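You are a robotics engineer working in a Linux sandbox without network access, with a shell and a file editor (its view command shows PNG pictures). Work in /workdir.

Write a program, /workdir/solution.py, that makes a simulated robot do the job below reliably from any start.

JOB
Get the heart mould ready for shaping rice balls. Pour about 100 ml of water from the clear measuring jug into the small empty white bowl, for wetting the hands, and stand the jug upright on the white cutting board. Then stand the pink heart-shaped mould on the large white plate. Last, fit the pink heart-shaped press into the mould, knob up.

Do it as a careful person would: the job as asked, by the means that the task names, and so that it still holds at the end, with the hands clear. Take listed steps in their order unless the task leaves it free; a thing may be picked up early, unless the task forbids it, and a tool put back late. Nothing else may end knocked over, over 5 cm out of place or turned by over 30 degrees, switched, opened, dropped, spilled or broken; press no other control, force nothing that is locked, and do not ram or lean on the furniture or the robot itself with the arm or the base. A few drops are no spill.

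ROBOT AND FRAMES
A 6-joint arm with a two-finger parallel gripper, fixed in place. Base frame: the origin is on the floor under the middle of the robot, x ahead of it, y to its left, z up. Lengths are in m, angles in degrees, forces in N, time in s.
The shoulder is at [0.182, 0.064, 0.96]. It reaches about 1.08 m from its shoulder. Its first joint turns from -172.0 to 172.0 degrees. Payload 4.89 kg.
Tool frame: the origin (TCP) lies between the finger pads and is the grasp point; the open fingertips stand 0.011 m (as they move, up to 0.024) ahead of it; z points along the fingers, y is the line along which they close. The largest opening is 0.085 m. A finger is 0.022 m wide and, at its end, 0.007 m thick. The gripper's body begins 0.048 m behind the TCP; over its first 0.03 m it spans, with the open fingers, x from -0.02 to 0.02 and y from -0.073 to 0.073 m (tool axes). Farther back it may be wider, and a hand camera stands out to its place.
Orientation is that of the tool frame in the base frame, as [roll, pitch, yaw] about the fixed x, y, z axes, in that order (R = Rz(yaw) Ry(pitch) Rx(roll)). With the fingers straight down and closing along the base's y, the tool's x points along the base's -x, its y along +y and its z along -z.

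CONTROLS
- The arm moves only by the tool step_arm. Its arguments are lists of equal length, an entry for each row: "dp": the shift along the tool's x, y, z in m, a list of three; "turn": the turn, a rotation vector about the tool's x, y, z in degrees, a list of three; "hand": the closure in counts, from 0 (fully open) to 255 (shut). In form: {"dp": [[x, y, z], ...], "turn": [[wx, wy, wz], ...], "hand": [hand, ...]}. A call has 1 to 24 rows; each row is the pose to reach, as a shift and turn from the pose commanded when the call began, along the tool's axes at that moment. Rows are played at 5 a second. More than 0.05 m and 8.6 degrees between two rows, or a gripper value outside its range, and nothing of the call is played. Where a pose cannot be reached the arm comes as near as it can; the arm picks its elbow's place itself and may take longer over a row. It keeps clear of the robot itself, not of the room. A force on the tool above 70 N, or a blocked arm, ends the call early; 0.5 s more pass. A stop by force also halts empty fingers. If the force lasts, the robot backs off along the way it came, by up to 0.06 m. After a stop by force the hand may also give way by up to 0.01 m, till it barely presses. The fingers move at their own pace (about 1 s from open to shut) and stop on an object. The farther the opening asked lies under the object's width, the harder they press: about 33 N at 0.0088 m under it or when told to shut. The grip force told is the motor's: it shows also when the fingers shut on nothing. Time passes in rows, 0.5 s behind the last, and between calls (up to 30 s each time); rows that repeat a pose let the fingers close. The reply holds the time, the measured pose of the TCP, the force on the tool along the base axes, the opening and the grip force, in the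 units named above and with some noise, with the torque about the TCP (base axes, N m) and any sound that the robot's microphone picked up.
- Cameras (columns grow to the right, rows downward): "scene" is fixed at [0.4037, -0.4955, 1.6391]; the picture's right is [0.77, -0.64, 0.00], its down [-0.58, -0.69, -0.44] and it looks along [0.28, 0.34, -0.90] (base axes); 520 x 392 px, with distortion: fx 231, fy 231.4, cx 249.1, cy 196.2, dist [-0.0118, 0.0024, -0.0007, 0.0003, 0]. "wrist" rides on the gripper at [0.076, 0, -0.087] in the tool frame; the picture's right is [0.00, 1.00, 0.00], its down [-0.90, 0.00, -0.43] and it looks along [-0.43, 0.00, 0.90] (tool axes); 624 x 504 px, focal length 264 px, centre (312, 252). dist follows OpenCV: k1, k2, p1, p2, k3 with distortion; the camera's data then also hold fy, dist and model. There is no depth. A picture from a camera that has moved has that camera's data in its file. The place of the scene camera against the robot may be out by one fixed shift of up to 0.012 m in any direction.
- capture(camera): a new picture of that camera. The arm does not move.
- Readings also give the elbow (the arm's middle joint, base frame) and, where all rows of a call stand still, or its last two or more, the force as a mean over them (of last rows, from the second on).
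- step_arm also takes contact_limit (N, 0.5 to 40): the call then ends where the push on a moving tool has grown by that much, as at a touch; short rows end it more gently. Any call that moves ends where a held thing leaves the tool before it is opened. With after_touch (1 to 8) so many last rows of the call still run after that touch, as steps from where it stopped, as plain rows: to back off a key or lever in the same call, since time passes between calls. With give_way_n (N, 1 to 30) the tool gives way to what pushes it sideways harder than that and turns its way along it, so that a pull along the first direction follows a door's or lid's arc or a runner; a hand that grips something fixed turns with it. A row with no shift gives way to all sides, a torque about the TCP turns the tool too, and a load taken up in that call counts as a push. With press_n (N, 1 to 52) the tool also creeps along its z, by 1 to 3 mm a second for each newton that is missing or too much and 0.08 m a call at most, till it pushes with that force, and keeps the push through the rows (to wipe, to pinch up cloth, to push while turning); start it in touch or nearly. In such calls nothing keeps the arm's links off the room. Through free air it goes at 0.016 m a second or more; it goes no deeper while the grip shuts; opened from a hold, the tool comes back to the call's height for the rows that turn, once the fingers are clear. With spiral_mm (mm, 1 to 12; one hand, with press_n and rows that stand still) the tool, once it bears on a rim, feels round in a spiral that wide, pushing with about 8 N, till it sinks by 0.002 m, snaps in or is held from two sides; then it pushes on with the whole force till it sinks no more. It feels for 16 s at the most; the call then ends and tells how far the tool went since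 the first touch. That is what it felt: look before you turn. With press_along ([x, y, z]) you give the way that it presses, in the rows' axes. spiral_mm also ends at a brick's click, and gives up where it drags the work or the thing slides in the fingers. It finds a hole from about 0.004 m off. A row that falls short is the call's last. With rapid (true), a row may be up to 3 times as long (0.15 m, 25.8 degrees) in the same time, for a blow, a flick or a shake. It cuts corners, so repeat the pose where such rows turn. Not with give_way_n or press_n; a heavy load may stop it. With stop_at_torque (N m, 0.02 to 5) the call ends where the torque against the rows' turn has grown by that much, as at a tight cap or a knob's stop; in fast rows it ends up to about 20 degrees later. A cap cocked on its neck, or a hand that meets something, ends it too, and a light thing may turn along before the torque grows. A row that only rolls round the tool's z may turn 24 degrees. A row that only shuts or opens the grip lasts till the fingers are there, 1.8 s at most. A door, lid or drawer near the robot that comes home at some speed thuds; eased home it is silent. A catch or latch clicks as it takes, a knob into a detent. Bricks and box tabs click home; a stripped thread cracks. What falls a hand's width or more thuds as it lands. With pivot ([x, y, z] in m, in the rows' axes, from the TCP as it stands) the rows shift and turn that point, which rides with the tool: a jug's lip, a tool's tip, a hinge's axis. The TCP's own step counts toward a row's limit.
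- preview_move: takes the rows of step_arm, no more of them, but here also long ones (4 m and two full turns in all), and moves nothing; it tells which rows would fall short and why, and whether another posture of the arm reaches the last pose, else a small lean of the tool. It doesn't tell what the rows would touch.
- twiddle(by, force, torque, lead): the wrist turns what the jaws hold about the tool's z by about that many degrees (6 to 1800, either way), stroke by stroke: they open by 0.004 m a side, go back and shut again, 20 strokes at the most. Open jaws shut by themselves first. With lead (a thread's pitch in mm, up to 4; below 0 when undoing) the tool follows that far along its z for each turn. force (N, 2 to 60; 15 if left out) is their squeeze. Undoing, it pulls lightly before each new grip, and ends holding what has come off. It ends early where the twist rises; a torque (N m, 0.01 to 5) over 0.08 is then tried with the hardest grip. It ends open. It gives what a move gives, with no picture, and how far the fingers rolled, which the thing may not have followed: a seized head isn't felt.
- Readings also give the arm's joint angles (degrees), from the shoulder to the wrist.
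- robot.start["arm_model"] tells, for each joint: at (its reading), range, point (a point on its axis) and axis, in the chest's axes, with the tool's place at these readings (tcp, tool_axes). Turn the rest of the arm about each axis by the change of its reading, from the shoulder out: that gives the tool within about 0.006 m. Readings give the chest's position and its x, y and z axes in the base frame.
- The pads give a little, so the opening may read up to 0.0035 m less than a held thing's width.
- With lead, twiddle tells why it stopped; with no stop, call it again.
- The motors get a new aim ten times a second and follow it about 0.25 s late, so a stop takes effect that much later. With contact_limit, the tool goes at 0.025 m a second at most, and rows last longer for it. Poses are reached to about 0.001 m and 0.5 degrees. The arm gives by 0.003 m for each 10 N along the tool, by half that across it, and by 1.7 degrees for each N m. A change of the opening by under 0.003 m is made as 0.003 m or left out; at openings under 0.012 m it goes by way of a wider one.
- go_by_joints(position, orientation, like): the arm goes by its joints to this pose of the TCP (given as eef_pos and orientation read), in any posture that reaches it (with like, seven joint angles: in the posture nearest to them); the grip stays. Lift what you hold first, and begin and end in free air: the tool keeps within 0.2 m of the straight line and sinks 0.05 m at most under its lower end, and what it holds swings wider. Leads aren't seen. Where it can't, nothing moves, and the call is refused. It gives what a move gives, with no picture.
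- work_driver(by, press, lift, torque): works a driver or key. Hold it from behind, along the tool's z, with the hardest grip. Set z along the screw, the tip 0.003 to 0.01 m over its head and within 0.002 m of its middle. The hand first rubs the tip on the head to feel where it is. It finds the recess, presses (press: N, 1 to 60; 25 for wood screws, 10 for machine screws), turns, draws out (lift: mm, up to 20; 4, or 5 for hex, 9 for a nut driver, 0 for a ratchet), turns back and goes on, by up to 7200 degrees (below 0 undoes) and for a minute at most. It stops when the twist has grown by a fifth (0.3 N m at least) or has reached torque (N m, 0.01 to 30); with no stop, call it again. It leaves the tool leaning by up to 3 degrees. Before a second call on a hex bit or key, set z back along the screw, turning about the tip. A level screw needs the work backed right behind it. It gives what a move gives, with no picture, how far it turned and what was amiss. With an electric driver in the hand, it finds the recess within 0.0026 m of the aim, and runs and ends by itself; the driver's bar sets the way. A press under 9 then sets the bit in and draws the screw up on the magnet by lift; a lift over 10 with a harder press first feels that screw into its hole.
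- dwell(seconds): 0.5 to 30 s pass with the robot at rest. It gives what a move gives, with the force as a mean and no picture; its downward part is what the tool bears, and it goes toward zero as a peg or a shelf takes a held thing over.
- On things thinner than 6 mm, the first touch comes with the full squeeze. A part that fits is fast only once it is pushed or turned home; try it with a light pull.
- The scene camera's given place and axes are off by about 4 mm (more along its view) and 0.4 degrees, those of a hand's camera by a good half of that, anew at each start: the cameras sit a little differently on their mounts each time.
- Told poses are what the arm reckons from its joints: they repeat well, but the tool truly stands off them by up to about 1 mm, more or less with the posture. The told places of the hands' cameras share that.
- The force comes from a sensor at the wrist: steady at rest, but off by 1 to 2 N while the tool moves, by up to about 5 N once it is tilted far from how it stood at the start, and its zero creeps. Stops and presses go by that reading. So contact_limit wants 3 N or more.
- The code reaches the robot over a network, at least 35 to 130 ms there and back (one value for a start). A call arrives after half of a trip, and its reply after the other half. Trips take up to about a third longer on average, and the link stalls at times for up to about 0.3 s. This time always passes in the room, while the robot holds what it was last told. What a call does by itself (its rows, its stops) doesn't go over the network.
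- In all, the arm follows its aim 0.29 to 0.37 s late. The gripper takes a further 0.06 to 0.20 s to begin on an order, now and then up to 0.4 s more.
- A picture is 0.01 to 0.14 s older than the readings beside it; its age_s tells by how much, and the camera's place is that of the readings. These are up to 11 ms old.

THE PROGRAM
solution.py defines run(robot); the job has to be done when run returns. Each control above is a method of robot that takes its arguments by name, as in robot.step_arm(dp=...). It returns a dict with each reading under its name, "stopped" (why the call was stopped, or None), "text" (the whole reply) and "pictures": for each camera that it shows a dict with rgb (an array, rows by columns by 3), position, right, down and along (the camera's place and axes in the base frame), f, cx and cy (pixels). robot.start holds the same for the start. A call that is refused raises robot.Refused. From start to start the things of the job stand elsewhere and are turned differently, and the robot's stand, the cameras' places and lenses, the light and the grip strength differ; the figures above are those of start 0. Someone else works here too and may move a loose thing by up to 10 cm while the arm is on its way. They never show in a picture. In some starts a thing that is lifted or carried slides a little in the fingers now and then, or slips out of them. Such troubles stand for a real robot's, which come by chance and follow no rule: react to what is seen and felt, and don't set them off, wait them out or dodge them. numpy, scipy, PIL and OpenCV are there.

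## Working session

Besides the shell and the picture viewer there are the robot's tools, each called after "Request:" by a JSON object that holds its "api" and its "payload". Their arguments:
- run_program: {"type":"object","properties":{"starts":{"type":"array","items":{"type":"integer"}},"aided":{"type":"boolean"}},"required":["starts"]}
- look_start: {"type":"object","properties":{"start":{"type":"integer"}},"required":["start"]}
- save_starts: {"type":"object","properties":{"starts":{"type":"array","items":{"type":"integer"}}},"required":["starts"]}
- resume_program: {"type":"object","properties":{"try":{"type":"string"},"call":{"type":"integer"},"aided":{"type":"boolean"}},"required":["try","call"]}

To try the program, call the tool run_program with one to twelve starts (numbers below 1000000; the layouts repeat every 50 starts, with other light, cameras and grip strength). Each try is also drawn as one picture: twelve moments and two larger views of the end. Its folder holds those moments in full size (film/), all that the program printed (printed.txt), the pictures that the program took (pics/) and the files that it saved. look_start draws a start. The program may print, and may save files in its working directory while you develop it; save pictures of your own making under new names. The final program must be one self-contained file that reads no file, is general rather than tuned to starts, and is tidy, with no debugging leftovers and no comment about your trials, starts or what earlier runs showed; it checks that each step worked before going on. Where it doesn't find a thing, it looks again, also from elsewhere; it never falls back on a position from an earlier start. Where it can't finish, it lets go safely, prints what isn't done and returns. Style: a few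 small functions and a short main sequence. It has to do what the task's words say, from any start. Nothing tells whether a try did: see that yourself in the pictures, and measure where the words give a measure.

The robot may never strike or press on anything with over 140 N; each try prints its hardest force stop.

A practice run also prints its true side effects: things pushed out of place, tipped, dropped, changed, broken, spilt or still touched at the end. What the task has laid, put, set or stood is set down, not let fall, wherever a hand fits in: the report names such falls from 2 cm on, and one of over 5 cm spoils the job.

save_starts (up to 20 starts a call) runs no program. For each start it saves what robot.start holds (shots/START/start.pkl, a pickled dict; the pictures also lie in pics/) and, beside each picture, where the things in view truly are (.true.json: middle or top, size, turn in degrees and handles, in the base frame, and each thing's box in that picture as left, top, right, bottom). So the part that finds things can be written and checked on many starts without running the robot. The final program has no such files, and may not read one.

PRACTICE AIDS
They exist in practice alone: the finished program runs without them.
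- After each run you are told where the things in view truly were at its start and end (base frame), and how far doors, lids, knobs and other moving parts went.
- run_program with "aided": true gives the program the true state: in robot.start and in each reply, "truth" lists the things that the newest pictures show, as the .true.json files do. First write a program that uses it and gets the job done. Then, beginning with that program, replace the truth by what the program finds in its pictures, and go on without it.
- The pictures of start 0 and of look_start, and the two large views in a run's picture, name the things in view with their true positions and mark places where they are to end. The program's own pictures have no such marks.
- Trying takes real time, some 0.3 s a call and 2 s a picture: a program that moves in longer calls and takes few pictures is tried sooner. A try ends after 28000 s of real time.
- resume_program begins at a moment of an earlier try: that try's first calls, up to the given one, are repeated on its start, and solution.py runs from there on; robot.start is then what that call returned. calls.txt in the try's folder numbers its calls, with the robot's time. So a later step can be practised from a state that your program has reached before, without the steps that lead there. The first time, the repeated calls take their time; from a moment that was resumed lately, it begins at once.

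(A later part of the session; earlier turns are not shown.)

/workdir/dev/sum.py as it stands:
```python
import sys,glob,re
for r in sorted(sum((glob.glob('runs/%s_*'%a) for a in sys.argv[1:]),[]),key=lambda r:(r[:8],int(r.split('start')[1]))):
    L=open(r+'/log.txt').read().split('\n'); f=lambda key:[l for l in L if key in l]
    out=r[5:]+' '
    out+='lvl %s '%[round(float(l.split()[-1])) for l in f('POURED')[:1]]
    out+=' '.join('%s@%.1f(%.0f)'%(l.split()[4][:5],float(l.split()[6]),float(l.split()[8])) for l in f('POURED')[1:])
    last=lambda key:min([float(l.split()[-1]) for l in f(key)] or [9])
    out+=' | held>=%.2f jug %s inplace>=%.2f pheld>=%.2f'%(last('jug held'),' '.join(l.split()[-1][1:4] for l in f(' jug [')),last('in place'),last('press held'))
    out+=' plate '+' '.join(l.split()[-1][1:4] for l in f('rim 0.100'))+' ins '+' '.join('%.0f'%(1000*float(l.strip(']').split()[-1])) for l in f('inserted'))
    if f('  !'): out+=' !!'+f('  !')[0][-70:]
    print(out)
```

Request:
{"api": "run_program", "payload": {"starts": [1,5,6,9,12,13,16,18,20,27,28,61], "aided": true}}

```text
start 1: the program ran to its end; ended at 213 s after 112 calls; force stops 0; side effects: none; picture: runs/019_start1/film.png
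truly, at the start (base frame, m): measuring jug middle [0.563, -0.303, 0.972], turned -145.0 degrees; small rice bowl middle [0.583, -0.082, 0.93], turned -160.0 degrees; board top [0.815, 0.03, 0.911], turned -89.0 degrees; heart rice mould middle [0.575, 0.073, 0.918], turned -77.0 degrees; serving plate top [0.795, -0.335, 0.906], turned -90.0 degrees; heart rice press middle [0.558, 0.368, 0.928], turned 71.0 degrees; heart mould top [0.576, 0.073, 0.9], turned -77.0 degrees
truly, at the end (base frame, m): measuring jug middle [0.824, 0.016, 0.983], turned -60.0 degrees; small rice bowl middle [0.583, -0.082, 0.93], turned -160.0 degrees; board top [0.815, 0.03, 0.911], turned -89.0 degrees; heart rice mould middle [0.794, -0.338, 0.924], turned -72.0 degrees; serving plate top [0.795, -0.335, 0.906], turned -90.0 degrees; heart rice press middle [0.793, -0.338, 0.934], turned -72.0 degrees; heart mould top [0.795, -0.338, 0.906], turned -72.0 degrees; serving plate middle [0.795, -0.335, 0.91], turned -90.0 degrees; lunch box catch middle [0.973, -0.371, 0.944], turned to 0.0 degrees (shut 0.0, open 100.0); dip dish middle [0.93, -0.245, 0.913], turned -90.0 degrees; lunch box lid middle [1.047, -0.365, 0.967], turned to -0.0 degrees (shut 0.0, open 105.0); lunch box middle [1.05, -0.365, 0.921], turned -86.0 degrees; right unit drawer middle [0.627, -0.25, 0.78], slid to 0.0 (shut 0.0, open 0.475); nori strip middle [1.048, -0.185, 0.905], its own corners [[1.0, -0.169, 0.904], [1.0, -0.202, 0.904], [1.095, -0.202, 0.904], [1.095, -0.169, 0.904]], 100% lying open
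truly, parts that move: lunch box catch turns from 0 (shut) to 100 (open) degrees: 0 at the start, 0 to 0 on the way, 0 at the end; right unit drawer slides from 0 (shut) to 475 (open) mm: 0 at the start, 0 to 0 on the way, 0 at the end; lunch box lid turns from 0 (shut) to 105 (open) degrees: -0 at the start, -0 to -0 on the way, -0 at the end
fit_press: it has moved, or something is in the way
Done, with about 163 ml in the bowl.

start 5: the program ran to its end; ended at 157 s after 87 calls; force stops 0; side effects: none; picture: runs/019_start5/film.png
truly, at the start (base frame, m): measuring jug middle [0.408, -0.252, 0.972], turned -104.0 degrees; small rice bowl middle [0.394, -0.025, 0.93], turned 20.0 degrees; board top [0.765, 0.08, 0.911], turned -88.0 degrees; heart rice mould middle [0.488, 0.208, 0.918], turned -25.0 degrees; serving plate top [0.654, -0.341, 0.906], turned 54.0 degrees; heart rice press middle [0.526, 0.376, 0.928], turned -81.0 degrees; heart mould top [0.488, 0.209, 0.9], turned -25.0 degrees; triangle rice press middle [0.687, 0.36, 0.928], turned -90.0 degrees
truly, at the end (base frame, m): measuring jug middle [0.776, 0.068, 0.983], turned -61.0 degrees; small rice bowl middle [0.394, -0.025, 0.93], turned 20.0 degrees; heart rice mould middle [0.656, -0.34, 0.924], turned -77.0 degrees; serving plate top [0.654, -0.341, 0.906], turned 54.0 degrees; heart rice press middle [0.656, -0.34, 0.934], turned -77.0 degrees; heart mould top [0.656, -0.34, 0.906], turned -77.0 degrees; serving plate middle [0.654, -0.341, 0.91], turned 54.0 degrees; lunch box catch middle [0.923, -0.32, 0.944], turned to 0.0 degrees (shut 0.0, open 100.0); dip dish middle [0.88, -0.195, 0.913], turned -90.0 degrees; lunch box lid middle [0.997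, -0.315, 0.967], turned to -0.0 degrees (shut 0.0, open 105.0); lunch box middle [1.0, -0.315, 0.921], turned -86.0 degrees; right unit drawer middle [0.577, -0.2, 0.78], slid to 0.0 (shut 0.0, open 0.475); nori strip middle [0.998, -0.135, 0.905], its own corners [[0.95, -0.119, 0.904], [0.95, -0.151, 0.904], [1.045, -0.151, 0.904], [1.045, -0.119, 0.904]], 100% lying open
truly, parts that move: right unit drawer slides from 0 (shut) to 475 (open) mm: 0 at the start, 0 to 0 on the way, 0 at the end; lunch box catch turns from 0 (shut) to 100 (open) degrees: 0 at the start, 0 to 0 on the way, 0 at the end; lunch box lid turns from 0 (shut) to 105 (open) degrees: -0 at the start, -0 to -0 on the way, -0 at the end
Done, with about 101 ml in the bowl.

start 6: the program ran to its end; ended at 174 s after 90 calls; force stops 0; side effects: none; picture: runs/019_start6/film.png
truly, at the start (base frame, m): measuring jug middle [0.435, -0.243, 0.972], turned 95.0 degrees; small rice bowl middle [0.399, -0.051, 0.93], turned -159.0 degrees; board top [0.765, 0.08, 0.911], turned -89.0 degrees; heart rice mould middle [0.394, 0.338, 0.918], turned 144.0 degrees; serving plate top [0.688, -0.276, 0.906], turned -128.0 degrees; heart rice press middle [0.565, 0.414, 0.928], turned 53.0 degrees; heart mould top [0.393, 0.337, 0.9], turned 144.0 degrees
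truly, at the end (base frame, m): measuring jug middle [0.775, 0.067, 0.983], turned -61.0 degrees; small rice bowl middle [0.399, -0.051, 0.93], turned -159.0 degrees; board top [0.765, 0.08, 0.911], turned -89.0 degrees; heart rice mould middle [0.683, -0.274, 0.924], turned 109.0 degrees; serving plate top [0.688, -0.276, 0.906], turned -128.0 degrees; heart rice press middle [0.683, -0.273, 0.934], turned 109.0 degrees; heart mould top [0.682, -0.275, 0.906], turned 109.0 degrees; serving plate middle [0.688, -0.276, 0.91], turned -128.0 degrees; lunch box catch middle [0.923, -0.321, 0.944], turned to 0.0 degrees (shut 0.0, open 100.0); dip dish middle [0.88, -0.195, 0.913], turned -90.0 degrees; lunch box lid middle [0.997, -0.315, 0.967], turned to -0.0 degrees (shut 0.0, open 105.0); lunch box middle [1.0, -0.315, 0.921], turned -86.0 degrees; nori strip middle [0.998, -0.135, 0.905], its own corners [[0.95, -0.119, 0.904], [0.95, -0.152, 0.904], [1.045, -0.152, 0.904], [1.045, -0.119, 0.904]], 100% lying open; right unit drawer middle [0.577, -0.2, 0.78], slid to 0.0 (shut 0.0, open 0.475); nori strip middle [1.0, -0.085, 0.905], its own corners [[0.954, -0.065, 0.904], [0.951, -0.097, 0.904], [1.046, -0.106, 0.904], [1.049, -0.073, 0.904]], 100% lying open; nori tray middle [1.0, -0.085, 0.906], turned -93.0 degrees
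truly, parts that move: right unit drawer slides from 0 (shut) to 475 (open) mm: 0 at the start, 0 to 0 on the way, 0 at the end; right middle cupboard door turns from 0 (shut) to 108 (open) degrees: 0 at the start, 0 to 0 on the way, 0 at the end; lunch box catch turns from 0 (shut) to 100 (open) degrees: 0 at the start, 0 to 0 on the way, 0 at the end; lunch box lid turns from 0 (shut) to 105 (open) degrees: -0 at the start, -0 to -0 on the way, -0 at the end
Done, with about 107 ml in the bowl.

start 9: the program ran to its end; ended at 185 s after 104 calls; force stops 0; side effects: none; picture: runs/019_start9/film.png
truly, at the start (base frame, m): measuring jug middle [0.495, -0.341, 0.972], turned -179.0 degrees; small rice bowl middle [0.481, -0.059, 0.93], turned -108.0 degrees; board top [0.815, 0.08, 0.911], turned -88.0 degrees; heart rice mould middle [0.519, 0.099, 0.918], turned -21.0 degrees; serving plate top [0.795, -0.285, 0.906], turned -90.0 degrees; heart rice press middle [0.556, 0.5, 0.928], turned -26.0 degrees; heart mould top [0.519, 0.1, 0.9], turned -21.0 degrees
truly, at the end (base frame, m): measuring jug middle [0.825, 0.066, 0.983], turned -61.0 degrees; small rice bowl middle [0.481, -0.059, 0.93], turned -108.0 degrees; board top [0.815, 0.08, 0.911], turned -89.0 degrees; heart rice mould middle [0.798, -0.286, 0.924], turned -69.0 degrees; serving plate top [0.795, -0.285, 0.906], turned -90.0 degrees; heart rice press middle [0.797, -0.286, 0.934], turned -69.0 degrees; heart mould top [0.799, -0.286, 0.906], turned -69.0 degrees; serving plate middle [0.795, -0.285, 0.91], turned -90.0 degrees; lunch box catch middle [0.973, -0.32, 0.944], turned to 0.0 degrees (shut 0.0, open 100.0); dip dish middle [0.93, -0.195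, 0.913], turned -90.0 degrees; lunch box lid middle [1.047, -0.315, 0.967], turned to -0.0 degrees (shut 0.0, open 105.0); lunch box middle [1.05, -0.315, 0.921], turned -86.0 degrees; right unit drawer middle [0.627, -0.2, 0.78], slid to 0.0 (shut 0.0, open 0.475); nori strip middle [1.048, -0.135, 0.905], its own corners [[1.0, -0.119, 0.904], [1.0, -0.151, 0.904], [1.095, -0.151, 0.904], [1.095, -0.119, 0.904]], 100% lying open; nori strip middle [1.05, -0.085, 0.905], its own corners [[1.004, -0.064, 0.904], [1.001, -0.097, 0.904], [1.096, -0.106, 0.904], [1.099, -0.073, 0.904]], 100% lying open; nori tray middle [1.05, -0.085, 0.906], turned -93.0 degrees
truly, parts that move: right unit drawer slides from 0 (shut) to 475 (open) mm: 0 at the start, 0 to 0 on the way, 0 at the end; kitchen scale tare button slides from 0 (shut) to 2 (open) mm: -0 at the start, -0 to -0 on the way, -0 at the end; lunch box catch turns from 0 (shut) to 100 (open) degrees: 0 at the start, 0 to 0 on the way, 0 at the end; lunch box lid turns from 0 (shut) to 105 (open) degrees: -0 at the start, -0 to -0 on the way, -0 at the end
stand_mould: it has moved, or something is in the way
Done, with about 97 ml in the bowl.

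start 12: the program ran to its end; ended at 164 s after 88 calls; force stops 0; side effects: none; picture: runs/019_start12/film.png
truly, at the start (base frame, m): measuring jug middle [0.495, -0.267, 0.972], turned -173.0 degrees; small rice bowl middle [0.474, -0.059, 0.93], turned 6.0 degrees; board top [0.815, 0.08, 0.911], turned -89.0 degrees; heart rice mould middle [0.439, 0.092, 0.918], turned 41.0 degrees; serving plate top [0.73, -0.26, 0.906], turned -89.0 degrees; heart rice press middle [0.495, 0.239, 0.928], turned 144.0 degrees; heart mould top [0.438, 0.093, 0.9], turned 41.0 degrees
truly, at the end (base frame, m): measuring jug middle [0.824, 0.067, 0.983], turned -60.0 degrees; small rice bowl middle [0.474, -0.059, 0.93], turned 6.0 degrees; board top [0.815, 0.08, 0.911], turned -89.0 degrees; heart rice mould middle [0.728, -0.258, 0.924], turned 26.0 degrees; serving plate top [0.73, -0.26, 0.906], turned -89.0 degrees; heart rice press middle [0.727, -0.257, 0.934], turned 26.0 degrees; heart mould top [0.728, -0.257, 0.906], turned 26.0 degrees; serving plate middle [0.73, -0.26, 0.91], turned -89.0 degrees; lunch box catch middle [0.973, -0.321, 0.944], turned to 0.0 degrees (shut 0.0, open 100.0); dip dish middle [0.93, -0.195, 0.913], turned -90.0 degrees; lunch box lid middle [1.047, -0.315, 0.967], turned to -0.0 degrees (shut 0.0, open 105.0); lunch box middle [1.05, -0.315, 0.921], turned -86.0 degrees; nori strip middle [1.048, -0.135, 0.905], its own corners [[1.0, -0.119, 0.904], [1.0, -0.152, 0.904], [1.095, -0.152, 0.904], [1.095, -0.119, 0.904]], 100% lying open; nori strip middle [1.05, -0.085, 0.905], its own corners [[1.004, -0.065, 0.904], [1.001, -0.097, 0.904], [1.096, -0.106, 0.904], [1.099, -0.073, 0.904]], 100%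 lying open; right unit drawer middle [0.627, -0.2, 0.78], slid to 0.0 (shut 0.0, open 0.475); nori tray middle [1.05, -0.085, 0.906], turned -93.0 degrees
truly, parts that move: right unit drawer slides from 0 (shut) to 475 (open) mm: 0 at the start, 0 to 0 on the way, 0 at the end; lunch box catch turns from 0 (shut) to 100 (open) degrees: 0 at the start, 0 to 0 on the way, 0 at the end; lunch box lid turns from 0 (shut) to 105 (open) degrees: -0 at the start, -0 to -0 on the way, -0 at the end
Done, with about 105 ml in the bowl.

start 13: the program ran to its end; ended at 172 s after 89 calls; force stops 0; side effects: none; picture: runs/019_start13/film.png
truly, at the start (base frame, m): measuring jug middle [0.497, -0.218, 0.972], turned -7.0 degrees; small rice bowl middle [0.52, -0.003, 0.93], turned -162.0 degrees; board top [0.815, 0.08, 0.911], turned -89.0 degrees; heart rice mould middle [0.574, 0.134, 0.918], turned -83.0 degrees; serving plate top [0.762, -0.303, 0.906], turned 170.0 degrees; heart rice press middle [0.588, 0.527, 0.928], turned -34.0 degrees; heart mould top [0.575, 0.134, 0.9], turned -83.0 degrees; serving plate middle [0.762, -0.303, 0.91], turned 170.0 degrees
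truly, at the end (base frame, m): measuring jug middle [0.821, 0.066, 0.983], turned -60.0 degrees; small rice bowl middle [0.52, -0.003, 0.93], turned -162.0 degrees; heart rice mould middle [0.76, -0.305, 0.924], turned -156.0 degrees; serving plate top [0.762, -0.303, 0.906], turned 170.0 degrees; heart rice press middle [0.761, -0.304, 0.934], turned -156.0 degrees; heart mould top [0.76, -0.305, 0.906], turned -156.0 degrees; serving plate middle [0.762, -0.303, 0.91], turned 170.0 degrees; lunch box catch middle [0.973, -0.321, 0.944], turned to 0.0 degrees (shut 0.0, open 100.0); lunch box lid middle [1.047, -0.315, 0.967], turned to -0.0 degrees (shut 0.0, open 105.0); dip dish middle [0.93, -0.195, 0.913], turned -90.0 degrees; lunch box middle [1.05, -0.315, 0.921], turned -86.0 degrees; right unit drawer middle [0.627, -0.2, 0.78], slid to 0.0 (shut 0.0, open 0.475); nori strip middle [1.048, -0.135, 0.905], its own corners [[1.0, -0.119, 0.904], [1.0, -0.152, 0.904], [1.095, -0.152, 0.904], [1.095, -0.119, 0.904]], 100% lying open; nori strip middle [1.05, -0.085, 0.905], its own corners [[1.004, -0.065, 0.904], [1.001, -0.097, 0.904], [1.096, -0.106, 0.904], [1.099, -0.073, 0.904]], 100% lying open; nori tray middle [1.05, -0.085, 0.906], turned -93.0 degrees
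truly, parts that move: right unit drawer slides from 0 (shut) to 475 (open) mm: 0 at the start, 0 to 0 on the way, 0 at the end; lunch box catch turns from 0 (shut) to 100 (open) degrees: 0 at the start, 0 to 0 on the way, 0 at the end; lunch box lid turns from 0 (shut) to 105 (open) degrees: -0 at the start, -0 to -0 on the way, -0 at the end
Done, with about 95 ml in the bowl.

start 16: the program ran to its end; ended at 188 s after 94 calls; force stops 0; side effects: none; picture: runs/019_start16/film.png
truly, at the start (base frame, m): measuring jug middle [0.469, -0.237, 0.972], turned 73.0 degrees; small rice bowl middle [0.545, 0.055, 0.93], turned -107.0 degrees; board top [0.815, 0.13, 0.911], turned -89.0 degrees; heart rice mould middle [0.482, 0.23, 0.918], turned 5.0 degrees; serving plate top [0.743, -0.225, 0.906], turned 165.0 degrees; heart rice press middle [0.432, 0.455, 0.928], turned -98.0 degrees; heart mould top [0.482, 0.231, 0.9], turned 5.0 degrees; white board middle [0.815, 0.13, 0.905], turned -89.0 degrees; triangle rice press middle [0.737, 0.41, 0.928], turned -90.0 degrees
truly, at the end (base frame, m): measuring jug middle [0.822, 0.116, 0.983], turned -60.0 degrees; heart rice mould middle [0.742, -0.229, 0.924], turned -65.0 degrees; serving plate top [0.743, -0.225, 0.906], turned 165.0 degrees; heart rice press middle [0.743, -0.228, 0.934], turned -65.0 degrees; heart mould top [0.743, -0.228, 0.906], turned -65.0 degrees; serving plate middle [0.743, -0.225, 0.91], turned 165.0 degrees; lunch box catch middle [0.973, -0.271, 0.944], turned to 0.0 degrees (shut 0.0, open 100.0); dip dish middle [0.93, -0.145, 0.913], turned -90.0 degrees; lunch box lid middle [1.047, -0.265, 0.967], turned to -0.0 degrees (shut 0.0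, open 105.0); lunch box middle [1.05, -0.265, 0.921], turned -86.0 degrees; nori strip middle [1.048, -0.085, 0.905], its own corners [[1.0, -0.069, 0.904], [1.0, -0.102, 0.904], [1.095, -0.102, 0.904], [1.095, -0.069, 0.904]], 100% lying open; nori strip middle [1.05, -0.035, 0.905], its own corners [[1.004, -0.015, 0.904], [1.001, -0.047, 0.904], [1.096, -0.056, 0.904], [1.099, -0.023, 0.904]], 100% lying open; nori tray middle [1.05, -0.035, 0.906], turned -93.0 degrees; right unit drawer middle [0.627, -0.15, 0.78], slid to 0.0 (shut 0.0, open 0.475); nori strip middle [1.052, 0.015, 0.905], its own corners [[1.005, 0.032, 0.904], [1.004, -0.001, 0.904], [1.099, -0.003, 0.904], [1.1, 0.03, 0.904]], 100% lying open; white board middle [0.815, 0.13, 0.905], turned -89.0 degrees
truly, parts that move: right unit drawer slides from 0 (shut) to 475 (open) mm: 0 at the start, 0 to 0 on the way, 0 at the end; right middle cupboard door turns from 0 (shut) to 108 (open) degrees: 0 at the start, 0 to 0 on the way, 0 at the end; lunch box catch turns from 0 (shut) to 100 (open) degrees: 0 at the start, 0 to 0 on the way, 0 at the end; lunch box lid turns from 0 (shut) to 105 (open) degrees: -0 at the start, -0 to -0 on the way, -0 at the end
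Done, with about 107 ml in the bowl.

start 18: the program ran to its end; ended at 221 s after 123 calls; force stops 0; side effects: none; picture: runs/019_start18/film.png
truly, at the start (base frame, m): measuring jug middle [0.506, -0.269, 0.972], turned 138.0 degrees; small rice bowl middle [0.508, -0.04, 0.93], turned -170.0 degrees; board top [0.815, 0.08, 0.911], turned -89.0 degrees; heart rice mould middle [0.509, 0.111, 0.918], turned 81.0 degrees; serving plate top [0.823, -0.355, 0.906], turned 91.0 degrees; heart rice press middle [0.594, 0.474, 0.928], turned -151.0 degrees; heart mould top [0.508, 0.111, 0.9], turned 81.0 degrees; white board middle [0.815, 0.08, 0.905], turned -89.0 degrees
truly, at the end (base frame, m): measuring jug middle [0.825, 0.067, 0.983], turned -60.0 degrees; small rice bowl middle [0.508, -0.04, 0.93], turned -170.0 degrees; heart rice mould middle [0.825, -0.355, 0.924], turned 22.0 degrees; serving plate top [0.823, -0.355, 0.906], turned 91.0 degrees; heart rice press middle [0.825, -0.354, 0.934], turned 22.0 degrees; heart mould top [0.825, -0.354, 0.906], turned 22.0 degrees; serving plate middle [0.823, -0.355, 0.91], turned 91.0 degrees; lunch box catch middle [0.973, -0.321, 0.944], turned to 0.0 degrees (shut 0.0, open 100.0); lunch box lid middle [1.047, -0.315, 0.967], turned to -0.0 degrees (shut 0.0, open 105.0); dip dish middle [0.93, -0.195, 0.913], turned -90.0 degrees; lunch box middle [1.05, -0.315, 0.921], turned -86.0 degrees; right unit drawer middle [0.627, -0.2, 0.78], slid to 0.0 (shut 0.0, open 0.475)
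truly, parts that move: right unit drawer slides from 0 (shut) to 475 (open) mm: 0 at the start, 0 to 0 on the way, 0 at the end; lunch box catch turns from 0 (shut) to 100 (open) degrees: 0 at the start, 0 to 0 on the way, 0 at the end; lunch box lid turns from 0 (shut) to 105 (open) degrees: -0 at the start, -0 to -0 on the way, -0 at the end
fit_press: the arm fell short
letting go: the arm fell short
letting go: the arm fell short
fit_press: the arm fell short
fit_press: the arm fell short
fit_press: the arm fell short
fit_press: the arm fell short
Done, with about 98 ml in the bowl.

start 20: the program ran to its end; ended at 202 s after 110 calls; force stops 0; side effects: none; picture: runs/019_start20/film.png
truly, at the start (base frame, m): measuring jug middle [0.511, -0.326, 0.972], turned 176.0 degrees; small rice bowl middle [0.574, 0.021, 0.93], turned 161.0 degrees; board top [0.815, 0.13, 0.911], turned -88.0 degrees; heart rice mould middle [0.43, 0.099, 0.918], turned 38.0 degrees; serving plate top [0.764, -0.24, 0.906], turned 81.0 degrees; heart rice press middle [0.473, 0.368, 0.928], turned -138.0 degrees; heart mould top [0.429, 0.1, 0.9], turned 38.0 degrees
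truly, at the end (base frame, m): measuring jug middle [0.824, 0.12, 0.983], turned -60.0 degrees; small rice bowl middle [0.574, 0.021, 0.93], turned 161.0 degrees; heart rice mould middle [0.767, -0.238, 0.924], turned 28.0 degrees; serving plate top [0.764, -0.24, 0.906], turned 81.0 degrees; heart rice press middle [0.767, -0.238, 0.934], turned 29.0 degrees; heart mould top [0.767, -0.237, 0.906], turned 28.0 degrees; serving plate middle [0.764, -0.24, 0.91], turned 81.0 degrees; lunch box catch middle [0.973, -0.27, 0.944], turned to 0.0 degrees (shut 0.0, open 100.0); lunch box lid middle [1.047, -0.265, 0.967], turned to -0.0 degrees (shut 0.0, open 105.0); dip dish middle [0.93, -0.145, 0.913], turned -90.0 degrees; lunch box middle [1.05, -0.265, 0.921], turned -86.0 degrees; nori strip middle [1.048, -0.085, 0.905], its own corners [[1.0, -0.069, 0.904], [1.0, -0.101, 0.904], [1.095, -0.101, 0.904], [1.095, -0.069, 0.904]], 100% lying open; right unit drawer middle [0.627, -0.15, 0.78], slid to 0.0 (shut 0.0, open 0.475); nori strip middle [1.05, -0.035, 0.905], its own corners [[1.004, -0.014, 0.904], [1.001, -0.047, 0.904], [1.096, -0.056, 0.904], [1.099, -0.023, 0.904]], 100% lying open; nori tray middle [1.05, -0.035, 0.906], turned -93.0 degrees
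truly, parts that move: right unit drawer slides from 0 (shut) to 475 (open) mm: 0 at the start, 0 to 0 on the way, 0 at the end; lunch box catch turns from 0 (shut) to 100 (open) degrees: 0 at the start, 0 to 0 on the way, 0 at the end; lunch box lid turns from 0 (shut) to 105 (open) degrees: -0 at the start, -0 to -0 on the way, -0 at the end
Done, with about 110 ml in the bowl.

start 27: the program ran to its end; ended at 163 s after 88 calls; force stops 0; side effects: none; picture: runs/019_start27/film.png
truly, at the start (base frame, m): measuring jug middle [0.518, -0.322, 0.972], turned -168.0 degrees; small rice bowl middle [0.521, -0.115, 0.93], turned -41.0 degrees; board top [0.765, 0.03, 0.911], turned -89.0 degrees; heart rice mould middle [0.395, 0.096, 0.918], turned 95.0 degrees; serving plate top [0.745, -0.335, 0.906], turned -90.0 degrees; heart rice press middle [0.593, 0.29, 0.928], turned -159.0 degrees; heart mould top [0.394, 0.096, 0.9], turned 95.0 degrees
truly, at the end (base frame, m): measuring jug middle [0.77, 0.012, 0.983], turned -60.0 degrees; small rice bowl middle [0.521, -0.115, 0.93], turned -41.0 degrees; heart rice mould middle [0.748, -0.333, 0.924], turned 107.0 degrees; serving plate top [0.745, -0.335, 0.906], turned -90.0 degrees; heart rice press middle [0.747, -0.333, 0.934], turned 107.0 degrees; heart mould top [0.747, -0.333, 0.906], turned 107.0 degrees; serving plate middle [0.745, -0.335, 0.91], turned -90.0 degrees; lunch box catch middle [0.923, -0.371, 0.944], turned to 0.0 degrees (shut 0.0, open 100.0); lunch box lid middle [0.997, -0.365, 0.967], turned to -0.0 degrees (shut 0.0, open 105.0); dip dish middle [0.88, -0.245, 0.913], turned -90.0 degrees; lunch box middle [1.0, -0.365, 0.921], turned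 -86.0 degrees; nori strip middle [0.998, -0.185, 0.905], its own corners [[0.95, -0.169, 0.904], [0.95, -0.202, 0.904], [1.045, -0.202, 0.904], [1.045, -0.169, 0.904]], 100% lying open; right unit drawer middle [0.577, -0.25, 0.78], slid to 0.0 (shut 0.0, open 0.475); nori strip middle [1.0, -0.135, 0.905], its own corners [[0.954, -0.115, 0.904], [0.951, -0.147, 0.904], [1.046, -0.156, 0.904], [1.049, -0.123, 0.904]], 100% lying open; nori tray middle [1.0, -0.135, 0.906], turned -93.0 degrees
truly, parts that move: lunch box catch turns from 0 (shut) to 100 (open) degrees: 0 at the start, 0 to 0 on the way, 0 at the end; right unit drawer slides from 0 (shut) to 475 (open) mm: 0 at the start, 0 to 0 on the way, 0 at the end; right middle cupboard door turns from 0 (shut) to 108 (open) degrees: 0 at the start, 0 to 0 on the way, 0 at the end; lunch box lid turns from 0 (shut) to 105 (open) degrees: -0 at the start, -0 to -0 on the way, -0 at the end
Done, with about 103 ml in the bowl.

start 28: the program ran to its end; ended at 243 s after 132 calls; force stops 0; side effects: none; picture: runs/019_start28/film.png
truly, at the start (base frame, m): measuring jug middle [0.552, -0.249, 0.972], turned -179.0 degrees; small rice bowl middle [0.616, 0.001, 0.93], turned 102.0 degrees; board top [0.865, 0.03, 0.911], turned -88.0 degrees; heart rice mould middle [0.478, 0.143, 0.918], turned -89.0 degrees; serving plate top [0.793, -0.364, 0.906], turned -6.0 degrees; heart rice press middle [0.531, 0.425, 0.928], turned -139.0 degrees; heart mould top [0.479, 0.143, 0.9], turned -89.0 degrees
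truly, at the end (base frame, m): measuring jug middle [0.872, 0.018, 0.983], turned -60.0 degrees; small rice bowl middle [0.616, 0.001, 0.93], turned 102.0 degrees; board top [0.865, 0.03, 0.911], turned -89.0 degrees; heart rice mould middle [0.795, -0.364, 0.924], turned -74.0 degrees; serving plate top [0.793, -0.364, 0.906], turned -6.0 degrees; heart rice press middle [0.794, -0.364, 0.934], turned -74.0 degrees; heart mould top [0.796, -0.364, 0.906], turned -74.0 degrees; serving plate middle [0.793, -0.364, 0.91], turned -6.0 degrees; lunch box catch middle [1.023, -0.37, 0.944], turned to 0.0 degrees (shut 0.0, open 100.0); dip dish middle [0.98, -0.245, 0.913], turned -90.0 degrees; lunch box lid middle [1.097, -0.365, 0.967], turned to -0.0 degrees (shut 0.0, open 105.0); right unit drawer middle [0.677, -0.25, 0.78], slid to 0.0 (shut 0.0, open 0.475); lunch box middle [1.1, -0.365, 0.921], turned -86.0 degrees
truly, parts that move: right unit drawer slides from 0 (shut) to 475 (open) mm: 0 at the start, 0 to 0 on the way, 0 at the end; right middle cupboard door turns from 0 (shut) to 108 (open) degrees: 0 at the start, 0 to 0 on the way, 0 at the end; lunch box catch turns from 0 (shut) to 100 (open) degrees: 0 at the start, 0 to 0 on the way, 0 at the end; lunch box lid turns from 0 (shut) to 105 (open) degrees: -0 at the start, -0 to -0 on the way, -0 at the end; kitchen scale tare button slides from 0 (shut) to 2 (open) mm: -0 at the start, -0 to -0 on the way, -0 at the end
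pour_water: what was held slipped
fit_press: it has moved, or something is in the way
fit_press: the arm fell short
letting go: the arm fell short
letting go: the arm fell short
letting go: the arm fell short
fit_press: the arm fell short
Done, with about 103 ml in the bowl.

start 61: the program ran to its end; ended at 201 s after 107 calls; force stops 0; side effects: none; picture: runs/019_start61/film.png
truly, at the start (base frame, m): measuring jug middle [0.446, -0.312, 0.972], turned -105.0 degrees; small rice bowl middle [0.5, 0.058, 0.93], turned -125.0 degrees; board top [0.815, 0.13, 0.911], turned -88.0 degrees; heart rice mould middle [0.436, 0.32, 0.918], turned 75.0 degrees; serving plate top [0.777, -0.198, 0.906], turned 2.0 degrees; heart rice press middle [0.564, 0.409, 0.928], turned -136.0 degrees; heart mould top [0.435, 0.32, 0.9], turned 75.0 degrees
truly, at the end (base frame, m): measuring jug middle [0.819, 0.113, 0.983], turned -60.0 degrees; board top [0.815, 0.13, 0.911], turned -89.0 degrees; heart rice mould middle [0.776, -0.2, 0.924], turned 32.0 degrees; serving plate top [0.777, -0.198, 0.906], turned 2.0 degrees; heart rice press middle [0.775, -0.2, 0.934], turned 31.0 degrees; heart mould top [0.775, -0.199, 0.906], turned 32.0 degrees; serving plate middle [0.777, -0.198, 0.91], turned 2.0 degrees; lunch box catch middle [0.973, -0.27, 0.944], turned to 0.0 degrees (shut 0.0, open 100.0); dip dish middle [0.93, -0.145, 0.913], turned -90.0 degrees; lunch box lid middle [1.047, -0.265, 0.967], turned to -0.0 degrees (shut 0.0, open 105.0); lunch box middle [1.05, -0.265, 0.921], turned -86.0 degrees; nori strip middle [1.048, -0.085, 0.905], its own corners [[1.0, -0.069, 0.904], [1.0, -0.101, 0.904], [1.095, -0.101, 0.904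], [1.095, -0.069, 0.904]], 100% lying open; right unit drawer middle [0.627, -0.15, 0.78], slid to 0.0 (shut 0.0, open 0.475); nori strip middle [1.05, -0.035, 0.905], its own corners [[1.004, -0.014, 0.904], [1.001, -0.047, 0.904], [1.096, -0.056, 0.904], [1.099, -0.023, 0.904]], 100% lying open; nori tray middle [1.05, -0.035, 0.906], turned -93.0 degrees; white board middle [0.815, 0.13, 0.905], turned -89.0 degrees
truly, parts that move: right unit drawer slides from 0 (shut) to 475 (open) mm: 0 at the start, 0 to 0 on the way, 0 at the end; right middle cupboard door turns from 0 (shut) to 108 (open) degrees: 0 at the start, 0 to 0 on the way, 0 at the end; lunch box catch turns from 0 (shut) to 100 (open) degrees: 0 at the start, 0 to 0 on the way, 0 at the end; lunch box lid turns from 0 (shut) to 105 (open) degrees: -0 at the start, -0 to -0 on the way, -0 at the end
fit_press: it has moved, or something is in the way
Done, with about 105 ml in the bowl.
```

```bash
cd /workdir && export OMP_NUM_THREADS=1 && python dev/sum.py 019; cat runs/019_start1/log.txt
```

```text
019_start1 lvl [201] 46.22@67.4(197) 0.000@72.5(98) 163.4@78.8(211) | held>=0.36 jug .71 .55 .20 .44 inplace>=0.48 pheld>=0.75 plate .95 .37 .97 .98 .98 .76 ins -0
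019_start5 lvl [185] 50.78@68.8(186) 100.7@73.7(187) | held>=0.48 jug .52 .39 .19 .36 inplace>=0.79 pheld>=0.85 plate .97 .33 .96 .95 .71 ins 0
019_start6 lvl [181] 81.40@69.2(213) 107.2@70.9(221) | held>=0.41 jug .65 .47 .18 .38 inplace>=0.85 pheld>=0.79 plate .98 .35 .97 .98 .73 ins -1
019_start9 lvl [228] 54.75@65.2(232) 97.43@69.0(231) | held>=0.32 jug .58 .49 .19 .18 inplace>=0.12 pheld>=0.67 plate .89 .36 .94 .91 .61 ins -0
019_start12 lvl [190] 50.44@68.4(190) 104.5@73.2(196) | held>=0.43 jug .55 .51 .20 .35 inplace>=0.83 pheld>=0.77 plate .97 .35 .98 .98 .74 ins -1
019_start13 lvl [214] 60.50@66.3(225) 95.33@69.7(221) | held>=0.46 jug .62 .55 .20 .38 inplace>=0.84 pheld>=0.72 plate .98 .34 .96 .97 .75 ins -0
019_start16 lvl [204] 74.38@67.1(228) 107.0@69.3(236) | held>=0.37 jug .51 .48 .19 .35 inplace>=0.78 pheld>=0.69 plate .95 .36 .97 .98 .75 .69 ins 34 0
019_start18 lvl [237] 13.82@64.4(201) 45.24@67.4(196) 97.78@72.6(195) | held>=0.38 jug .72 .55 .19 .45 inplace>=0.86 pheld>=0.93 plate .90 .33 .97 .97 .67 ins 0 !!3 at its end (1 is at the shoulder); short by 0.037 m and 0.0 degrees)
019_start20 lvl [236] 11.57@64.5(198) 52.59@67.7(200) 87.40@72.1(189) 109.7@73.4(199) | held>=0.43 jug .62 .54 .20 .48 inplace>=0.81 pheld>=0.76 plate .97 .39 .97 .98 .73 ins 0
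019_start27 lvl [205] 62.49@67.0(217) 103.3@70.4(222) | held>=0.43 jug .68 .46 .20 .38 inplace>=0.85 pheld>=0.71 plate .97 .38 .98 .98 .79 ins 1
019_start28 lvl [221] 41.30@65.7(212) 102.5@70.9(216) | held>=0.35 jug .61 .46 .19 .64 .46 .19 .34 inplace>=-0.03 pheld>=0.84 plate .97 .35 .97 .97 .95 .70 .71 ins 32 -1 !!3 at its end (1 is at the shoulder); short by 0.024 m and 0.0 degrees)
019_start61 lvl [226] 49.97@65.3(226) 104.7@69.6(232) | held>=0.46 jug .58 .50 .19 .38 inplace>=-0.04 pheld>=0.75 plate .95 .31 .98 .95 .95 .73 .71 ins 36 2
   0.0 c0 p-1 mount [-0.0005  0.0006  0.0002] 0.592
   0.0 c0 p-1 STEP survey
   7.7 c6 p2 rim 0.059 [ 0.5834 -0.0825] 0.971
   7.7 c6 p2 rim 0.100 [ 0.7956 -0.3388] 0.951
   7.7 c6 p2 board [ 0.8163  0.0288 91.6873] 0.986
   7.7 c6 p2 spot [ 0.5769 -0.2947] 0.448
   7.7 c6 p2 best [0.5847 0.0681 0.9   ] 49.766 0.907
   7.7 c6 p2 best [0.5584 0.3669 0.9   ] 70.925 0.816
   7.7 c6 p2 rim 0.107 [0.8128 0.4963] 0.479
   7.7 c6 p2 clutter [array([0.7249, 0.3054, 0.92  ]), array([0.8872, 0.3092, 0.92  ])]
   7.7 c6 p2 STEP pour_water
  17.3 c8 p3 spot [ 0.5758 -0.2944] 0.755
  17.3 c8 p3 jug [   0.5752   -0.2942 -144.1   ] 0.711
  22.4 c11 p4 jug [   0.5755   -0.2944 -142.8023] 0.552
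  26.4 c13 p5 jug [   0.5753   -0.2953 -145.7764] 0.204
  28.6 c14 p5 gap 0.004
  31.1 c15 p5 level [ 0.5756 -0.2947  0.0317  0.05  ] 0.415
  33.4 c17 p6 rim 0.059 [ 0.5836 -0.0829] 0.977
  33.4 c17 p6 jug held [ 0.1191 -0.3973 -0.8652  0.1198  0.0529  0.1539] 0.385
  33.4 c17 p6 bowl water [ 0.5849 -0.0826  0.0313] 0.006
  33.4 c17 p6 POURED 0.000 tilt 0 water 200.631
  39.4 c20 p6   true tilt 54
  39.4 c20 p7 jug held [ 0.2517 -0.3278 -0.3526  0.1384  0.0388  1.1121] 0.536
  43.4 c22 p7   true tilt 68
  43.4 c22 p8 jug held [ 0.1991 -0.1882 -0.2863  0.1889  0.1085  1.3259] 0.543
  45.0 c24 p8   true tilt 68
  45.0 c24 p9 jug held [ 0.1836 -0.193  -0.3347  0.2199  0.0251  1.148 ] 0.548
  53.1 c28 p10 rim 0.059 [ 0.5838 -0.0829] 0.984
  53.1 c28 p10 jug held [ 0.1908 -0.3296 -0.8344  0.1657  0.0543 -0.2531] 0.425
  53.1 c28 p10 bowl water [ 0.584  -0.0829  0.0204] 0.607
  53.1 c28 p10 POURED 46.228 tilt 67.397 water 196.859
  59.0 c31 p10   true tilt 59
  59.0 c31 p11 jug held [ 0.2871 -0.0814 -0.4237  0.0413  0.0691  1.1772] 0.562
  63.1 c33 p11   true tilt 73
  63.1 c33 p12 jug held [ 0.2262  0.0472 -0.3612  0.0942  0.0589  1.2402] 0.527
  64.7 c35 p12   true tilt 73
  64.7 c35 p13 jug held [ 0.2267  0.0689 -0.4036  0.0608  0.0345  1.327 ] 0.533
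  72.9 c39 p14 rim 0.059 [ 0.5838 -0.0828] 0.919
  72.9 c39 p14 jug held [ 0.215   0.2834 -0.8237 -0.1525  0.1306  0.674 ] 0.363
  72.9 c39 p14 bowl water [ 0.5839 -0.0826  0.0299] 0.228
  72.9 c39 p14 POURED 0.000 tilt 72.497 water 97.859
  79.5 c42 p14   true tilt 66
  79.5 c42 p15 jug held [ 0.1159  0.3679 -0.5455  0.197   0.0553  0.2568] 0.558
  83.6 c44 p15   true tilt 79
  83.6 c44 p16 jug held [ 0.2743  0.4236 -0.4354 -0.0813 -0.0206  0.7969] 0.540
  85.3 c46 p16   true tilt 79
  85.3 c46 p17 jug held [ 0.2391  0.4191 -0.3747  0.0372 -0.0273  0.6597] 0.541
  93.2 c50 p18 rim 0.059 [ 0.5838 -0.0827] 0.983
  93.2 c50 p18 jug held [ 0.2491  0.504  -0.8392  0.0488  0.0183  0.0155] 0.443
  93.2 c50 p18 bowl water [ 0.5838 -0.0827  0.0389] 0.555
  93.2 c50 p18 POURED 163.434 tilt 78.836 water 211.293
  93.2 c50 p18 STEP stand_jug
  98.2 c52 p19 board [ 0.8166  0.0291 91.5397] 0.844
 104.0 c54 p19   stopped stopped in row 14: the force on the tool changed b [0.8139, -0.026, 1.0154] [0.2, -0.6, -1.2] 0.004
 104.0 c54 p19 set down [-0.     -0.0001  0.0004]
 108.5 c58 p20 jug [  0.8164   0.0288 -60.1453] 0.441
 108.5 c58 p20 STEP stand_mould
 112.6 c61 p21 best [0.5764 0.0709 0.9   ] -76.902 0.983
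 117.4 c64 p22 in place 0.983
 120.3 c66 p23 in place 0.999
 122.7 c67 p23 gap 0.003
 124.5 c68 p23 route [ 0.4428 -0.0144  0.4518 -0.1735] 0.065 6
 131.8 c71 p24 rim 0.100 [ 0.7955 -0.3361] 0.375
 136.9 c73 p24   stopped stopped in row 14: the force on the tool changed b [0.7869, -0.3623, 0.9367] [0.3, 0.4, 1.2] 0.003
 136.9 c73 p24 set down [-0.     -0.      0.0007]
 145.4 c78 p25 best [ 0.7949 -0.3397  0.906 ] -71.795 0.997
 145.4 c78 p25 rim 0.100 [ 0.796 -0.336] 0.979
 145.4 c78 p25 STEP fit_press
 147.2 c80 p26 best [ 0.7947 -0.3392  0.906 ] -71.957 0.999
 147.2 c80 p26 mould floor 0.024
 147.2 c80 p26 rim 0.100 [ 0.7955 -0.336 ] 0.986
 153.0 c82 p27 best [0.5584 0.3675 0.9   ] 71.024 0.893
 156.9 c85 p28 in place 0.483
 156.9 c85 p28 PRINT fit_press: it has moved, or something is in the way
 162.2 c88 p28 STEP fit_press
 170.1 c92 p29 best [ 0.795  -0.3397  0.906 ] -72.167 0.995
 170.1 c92 p29 mould floor 0.019
 170.1 c92 p29 rim 0.100 [ 0.7955 -0.3359] 0.982
 176.1 c94 p30 best [0.5584 0.3671 0.9   ] 70.888 0.925
 180.0 c97 p31 in place 0.730
 183.0 c99 p32 in place 0.690
 185.2 c100 p32 gap 0.026
 186.7 c101 p32 route [ 0.4287 -0.1213  0.7156 -0.4304] 0.035 0
 196.0 c104 p33 press held [ 1.755  -0.2201  0.3114 -0.944   0.0229  1.2455] 0.752
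 196.0 c104 p33 best [ 0.7945 -0.3389  0.906 ] -71.818 0.999
 196.0 c104 p33 rim 0.100 [ 0.7953 -0.3349] 0.760
 206.2 c107 p33   stopped stopped in row 13: the force on the tool changed b [0.794, -0.3383, 0.9679] [0.8, 0.0, 1.4] 0.026
 206.2 c107 p33 inserted [ 0.0001 -0.0002 -0.0003]
 213.3 c112 p34 best [ 0.7945 -0.3392  0.906 ] -72.028 1.000
 213.3 c112 p34 mould floor 0.239
 213.3 c112 p34 knob [ 0.0004 -0.0003] 1.211
 213.3 c112 p34 PRINT Done, with about 163 ml in the bowl.
```

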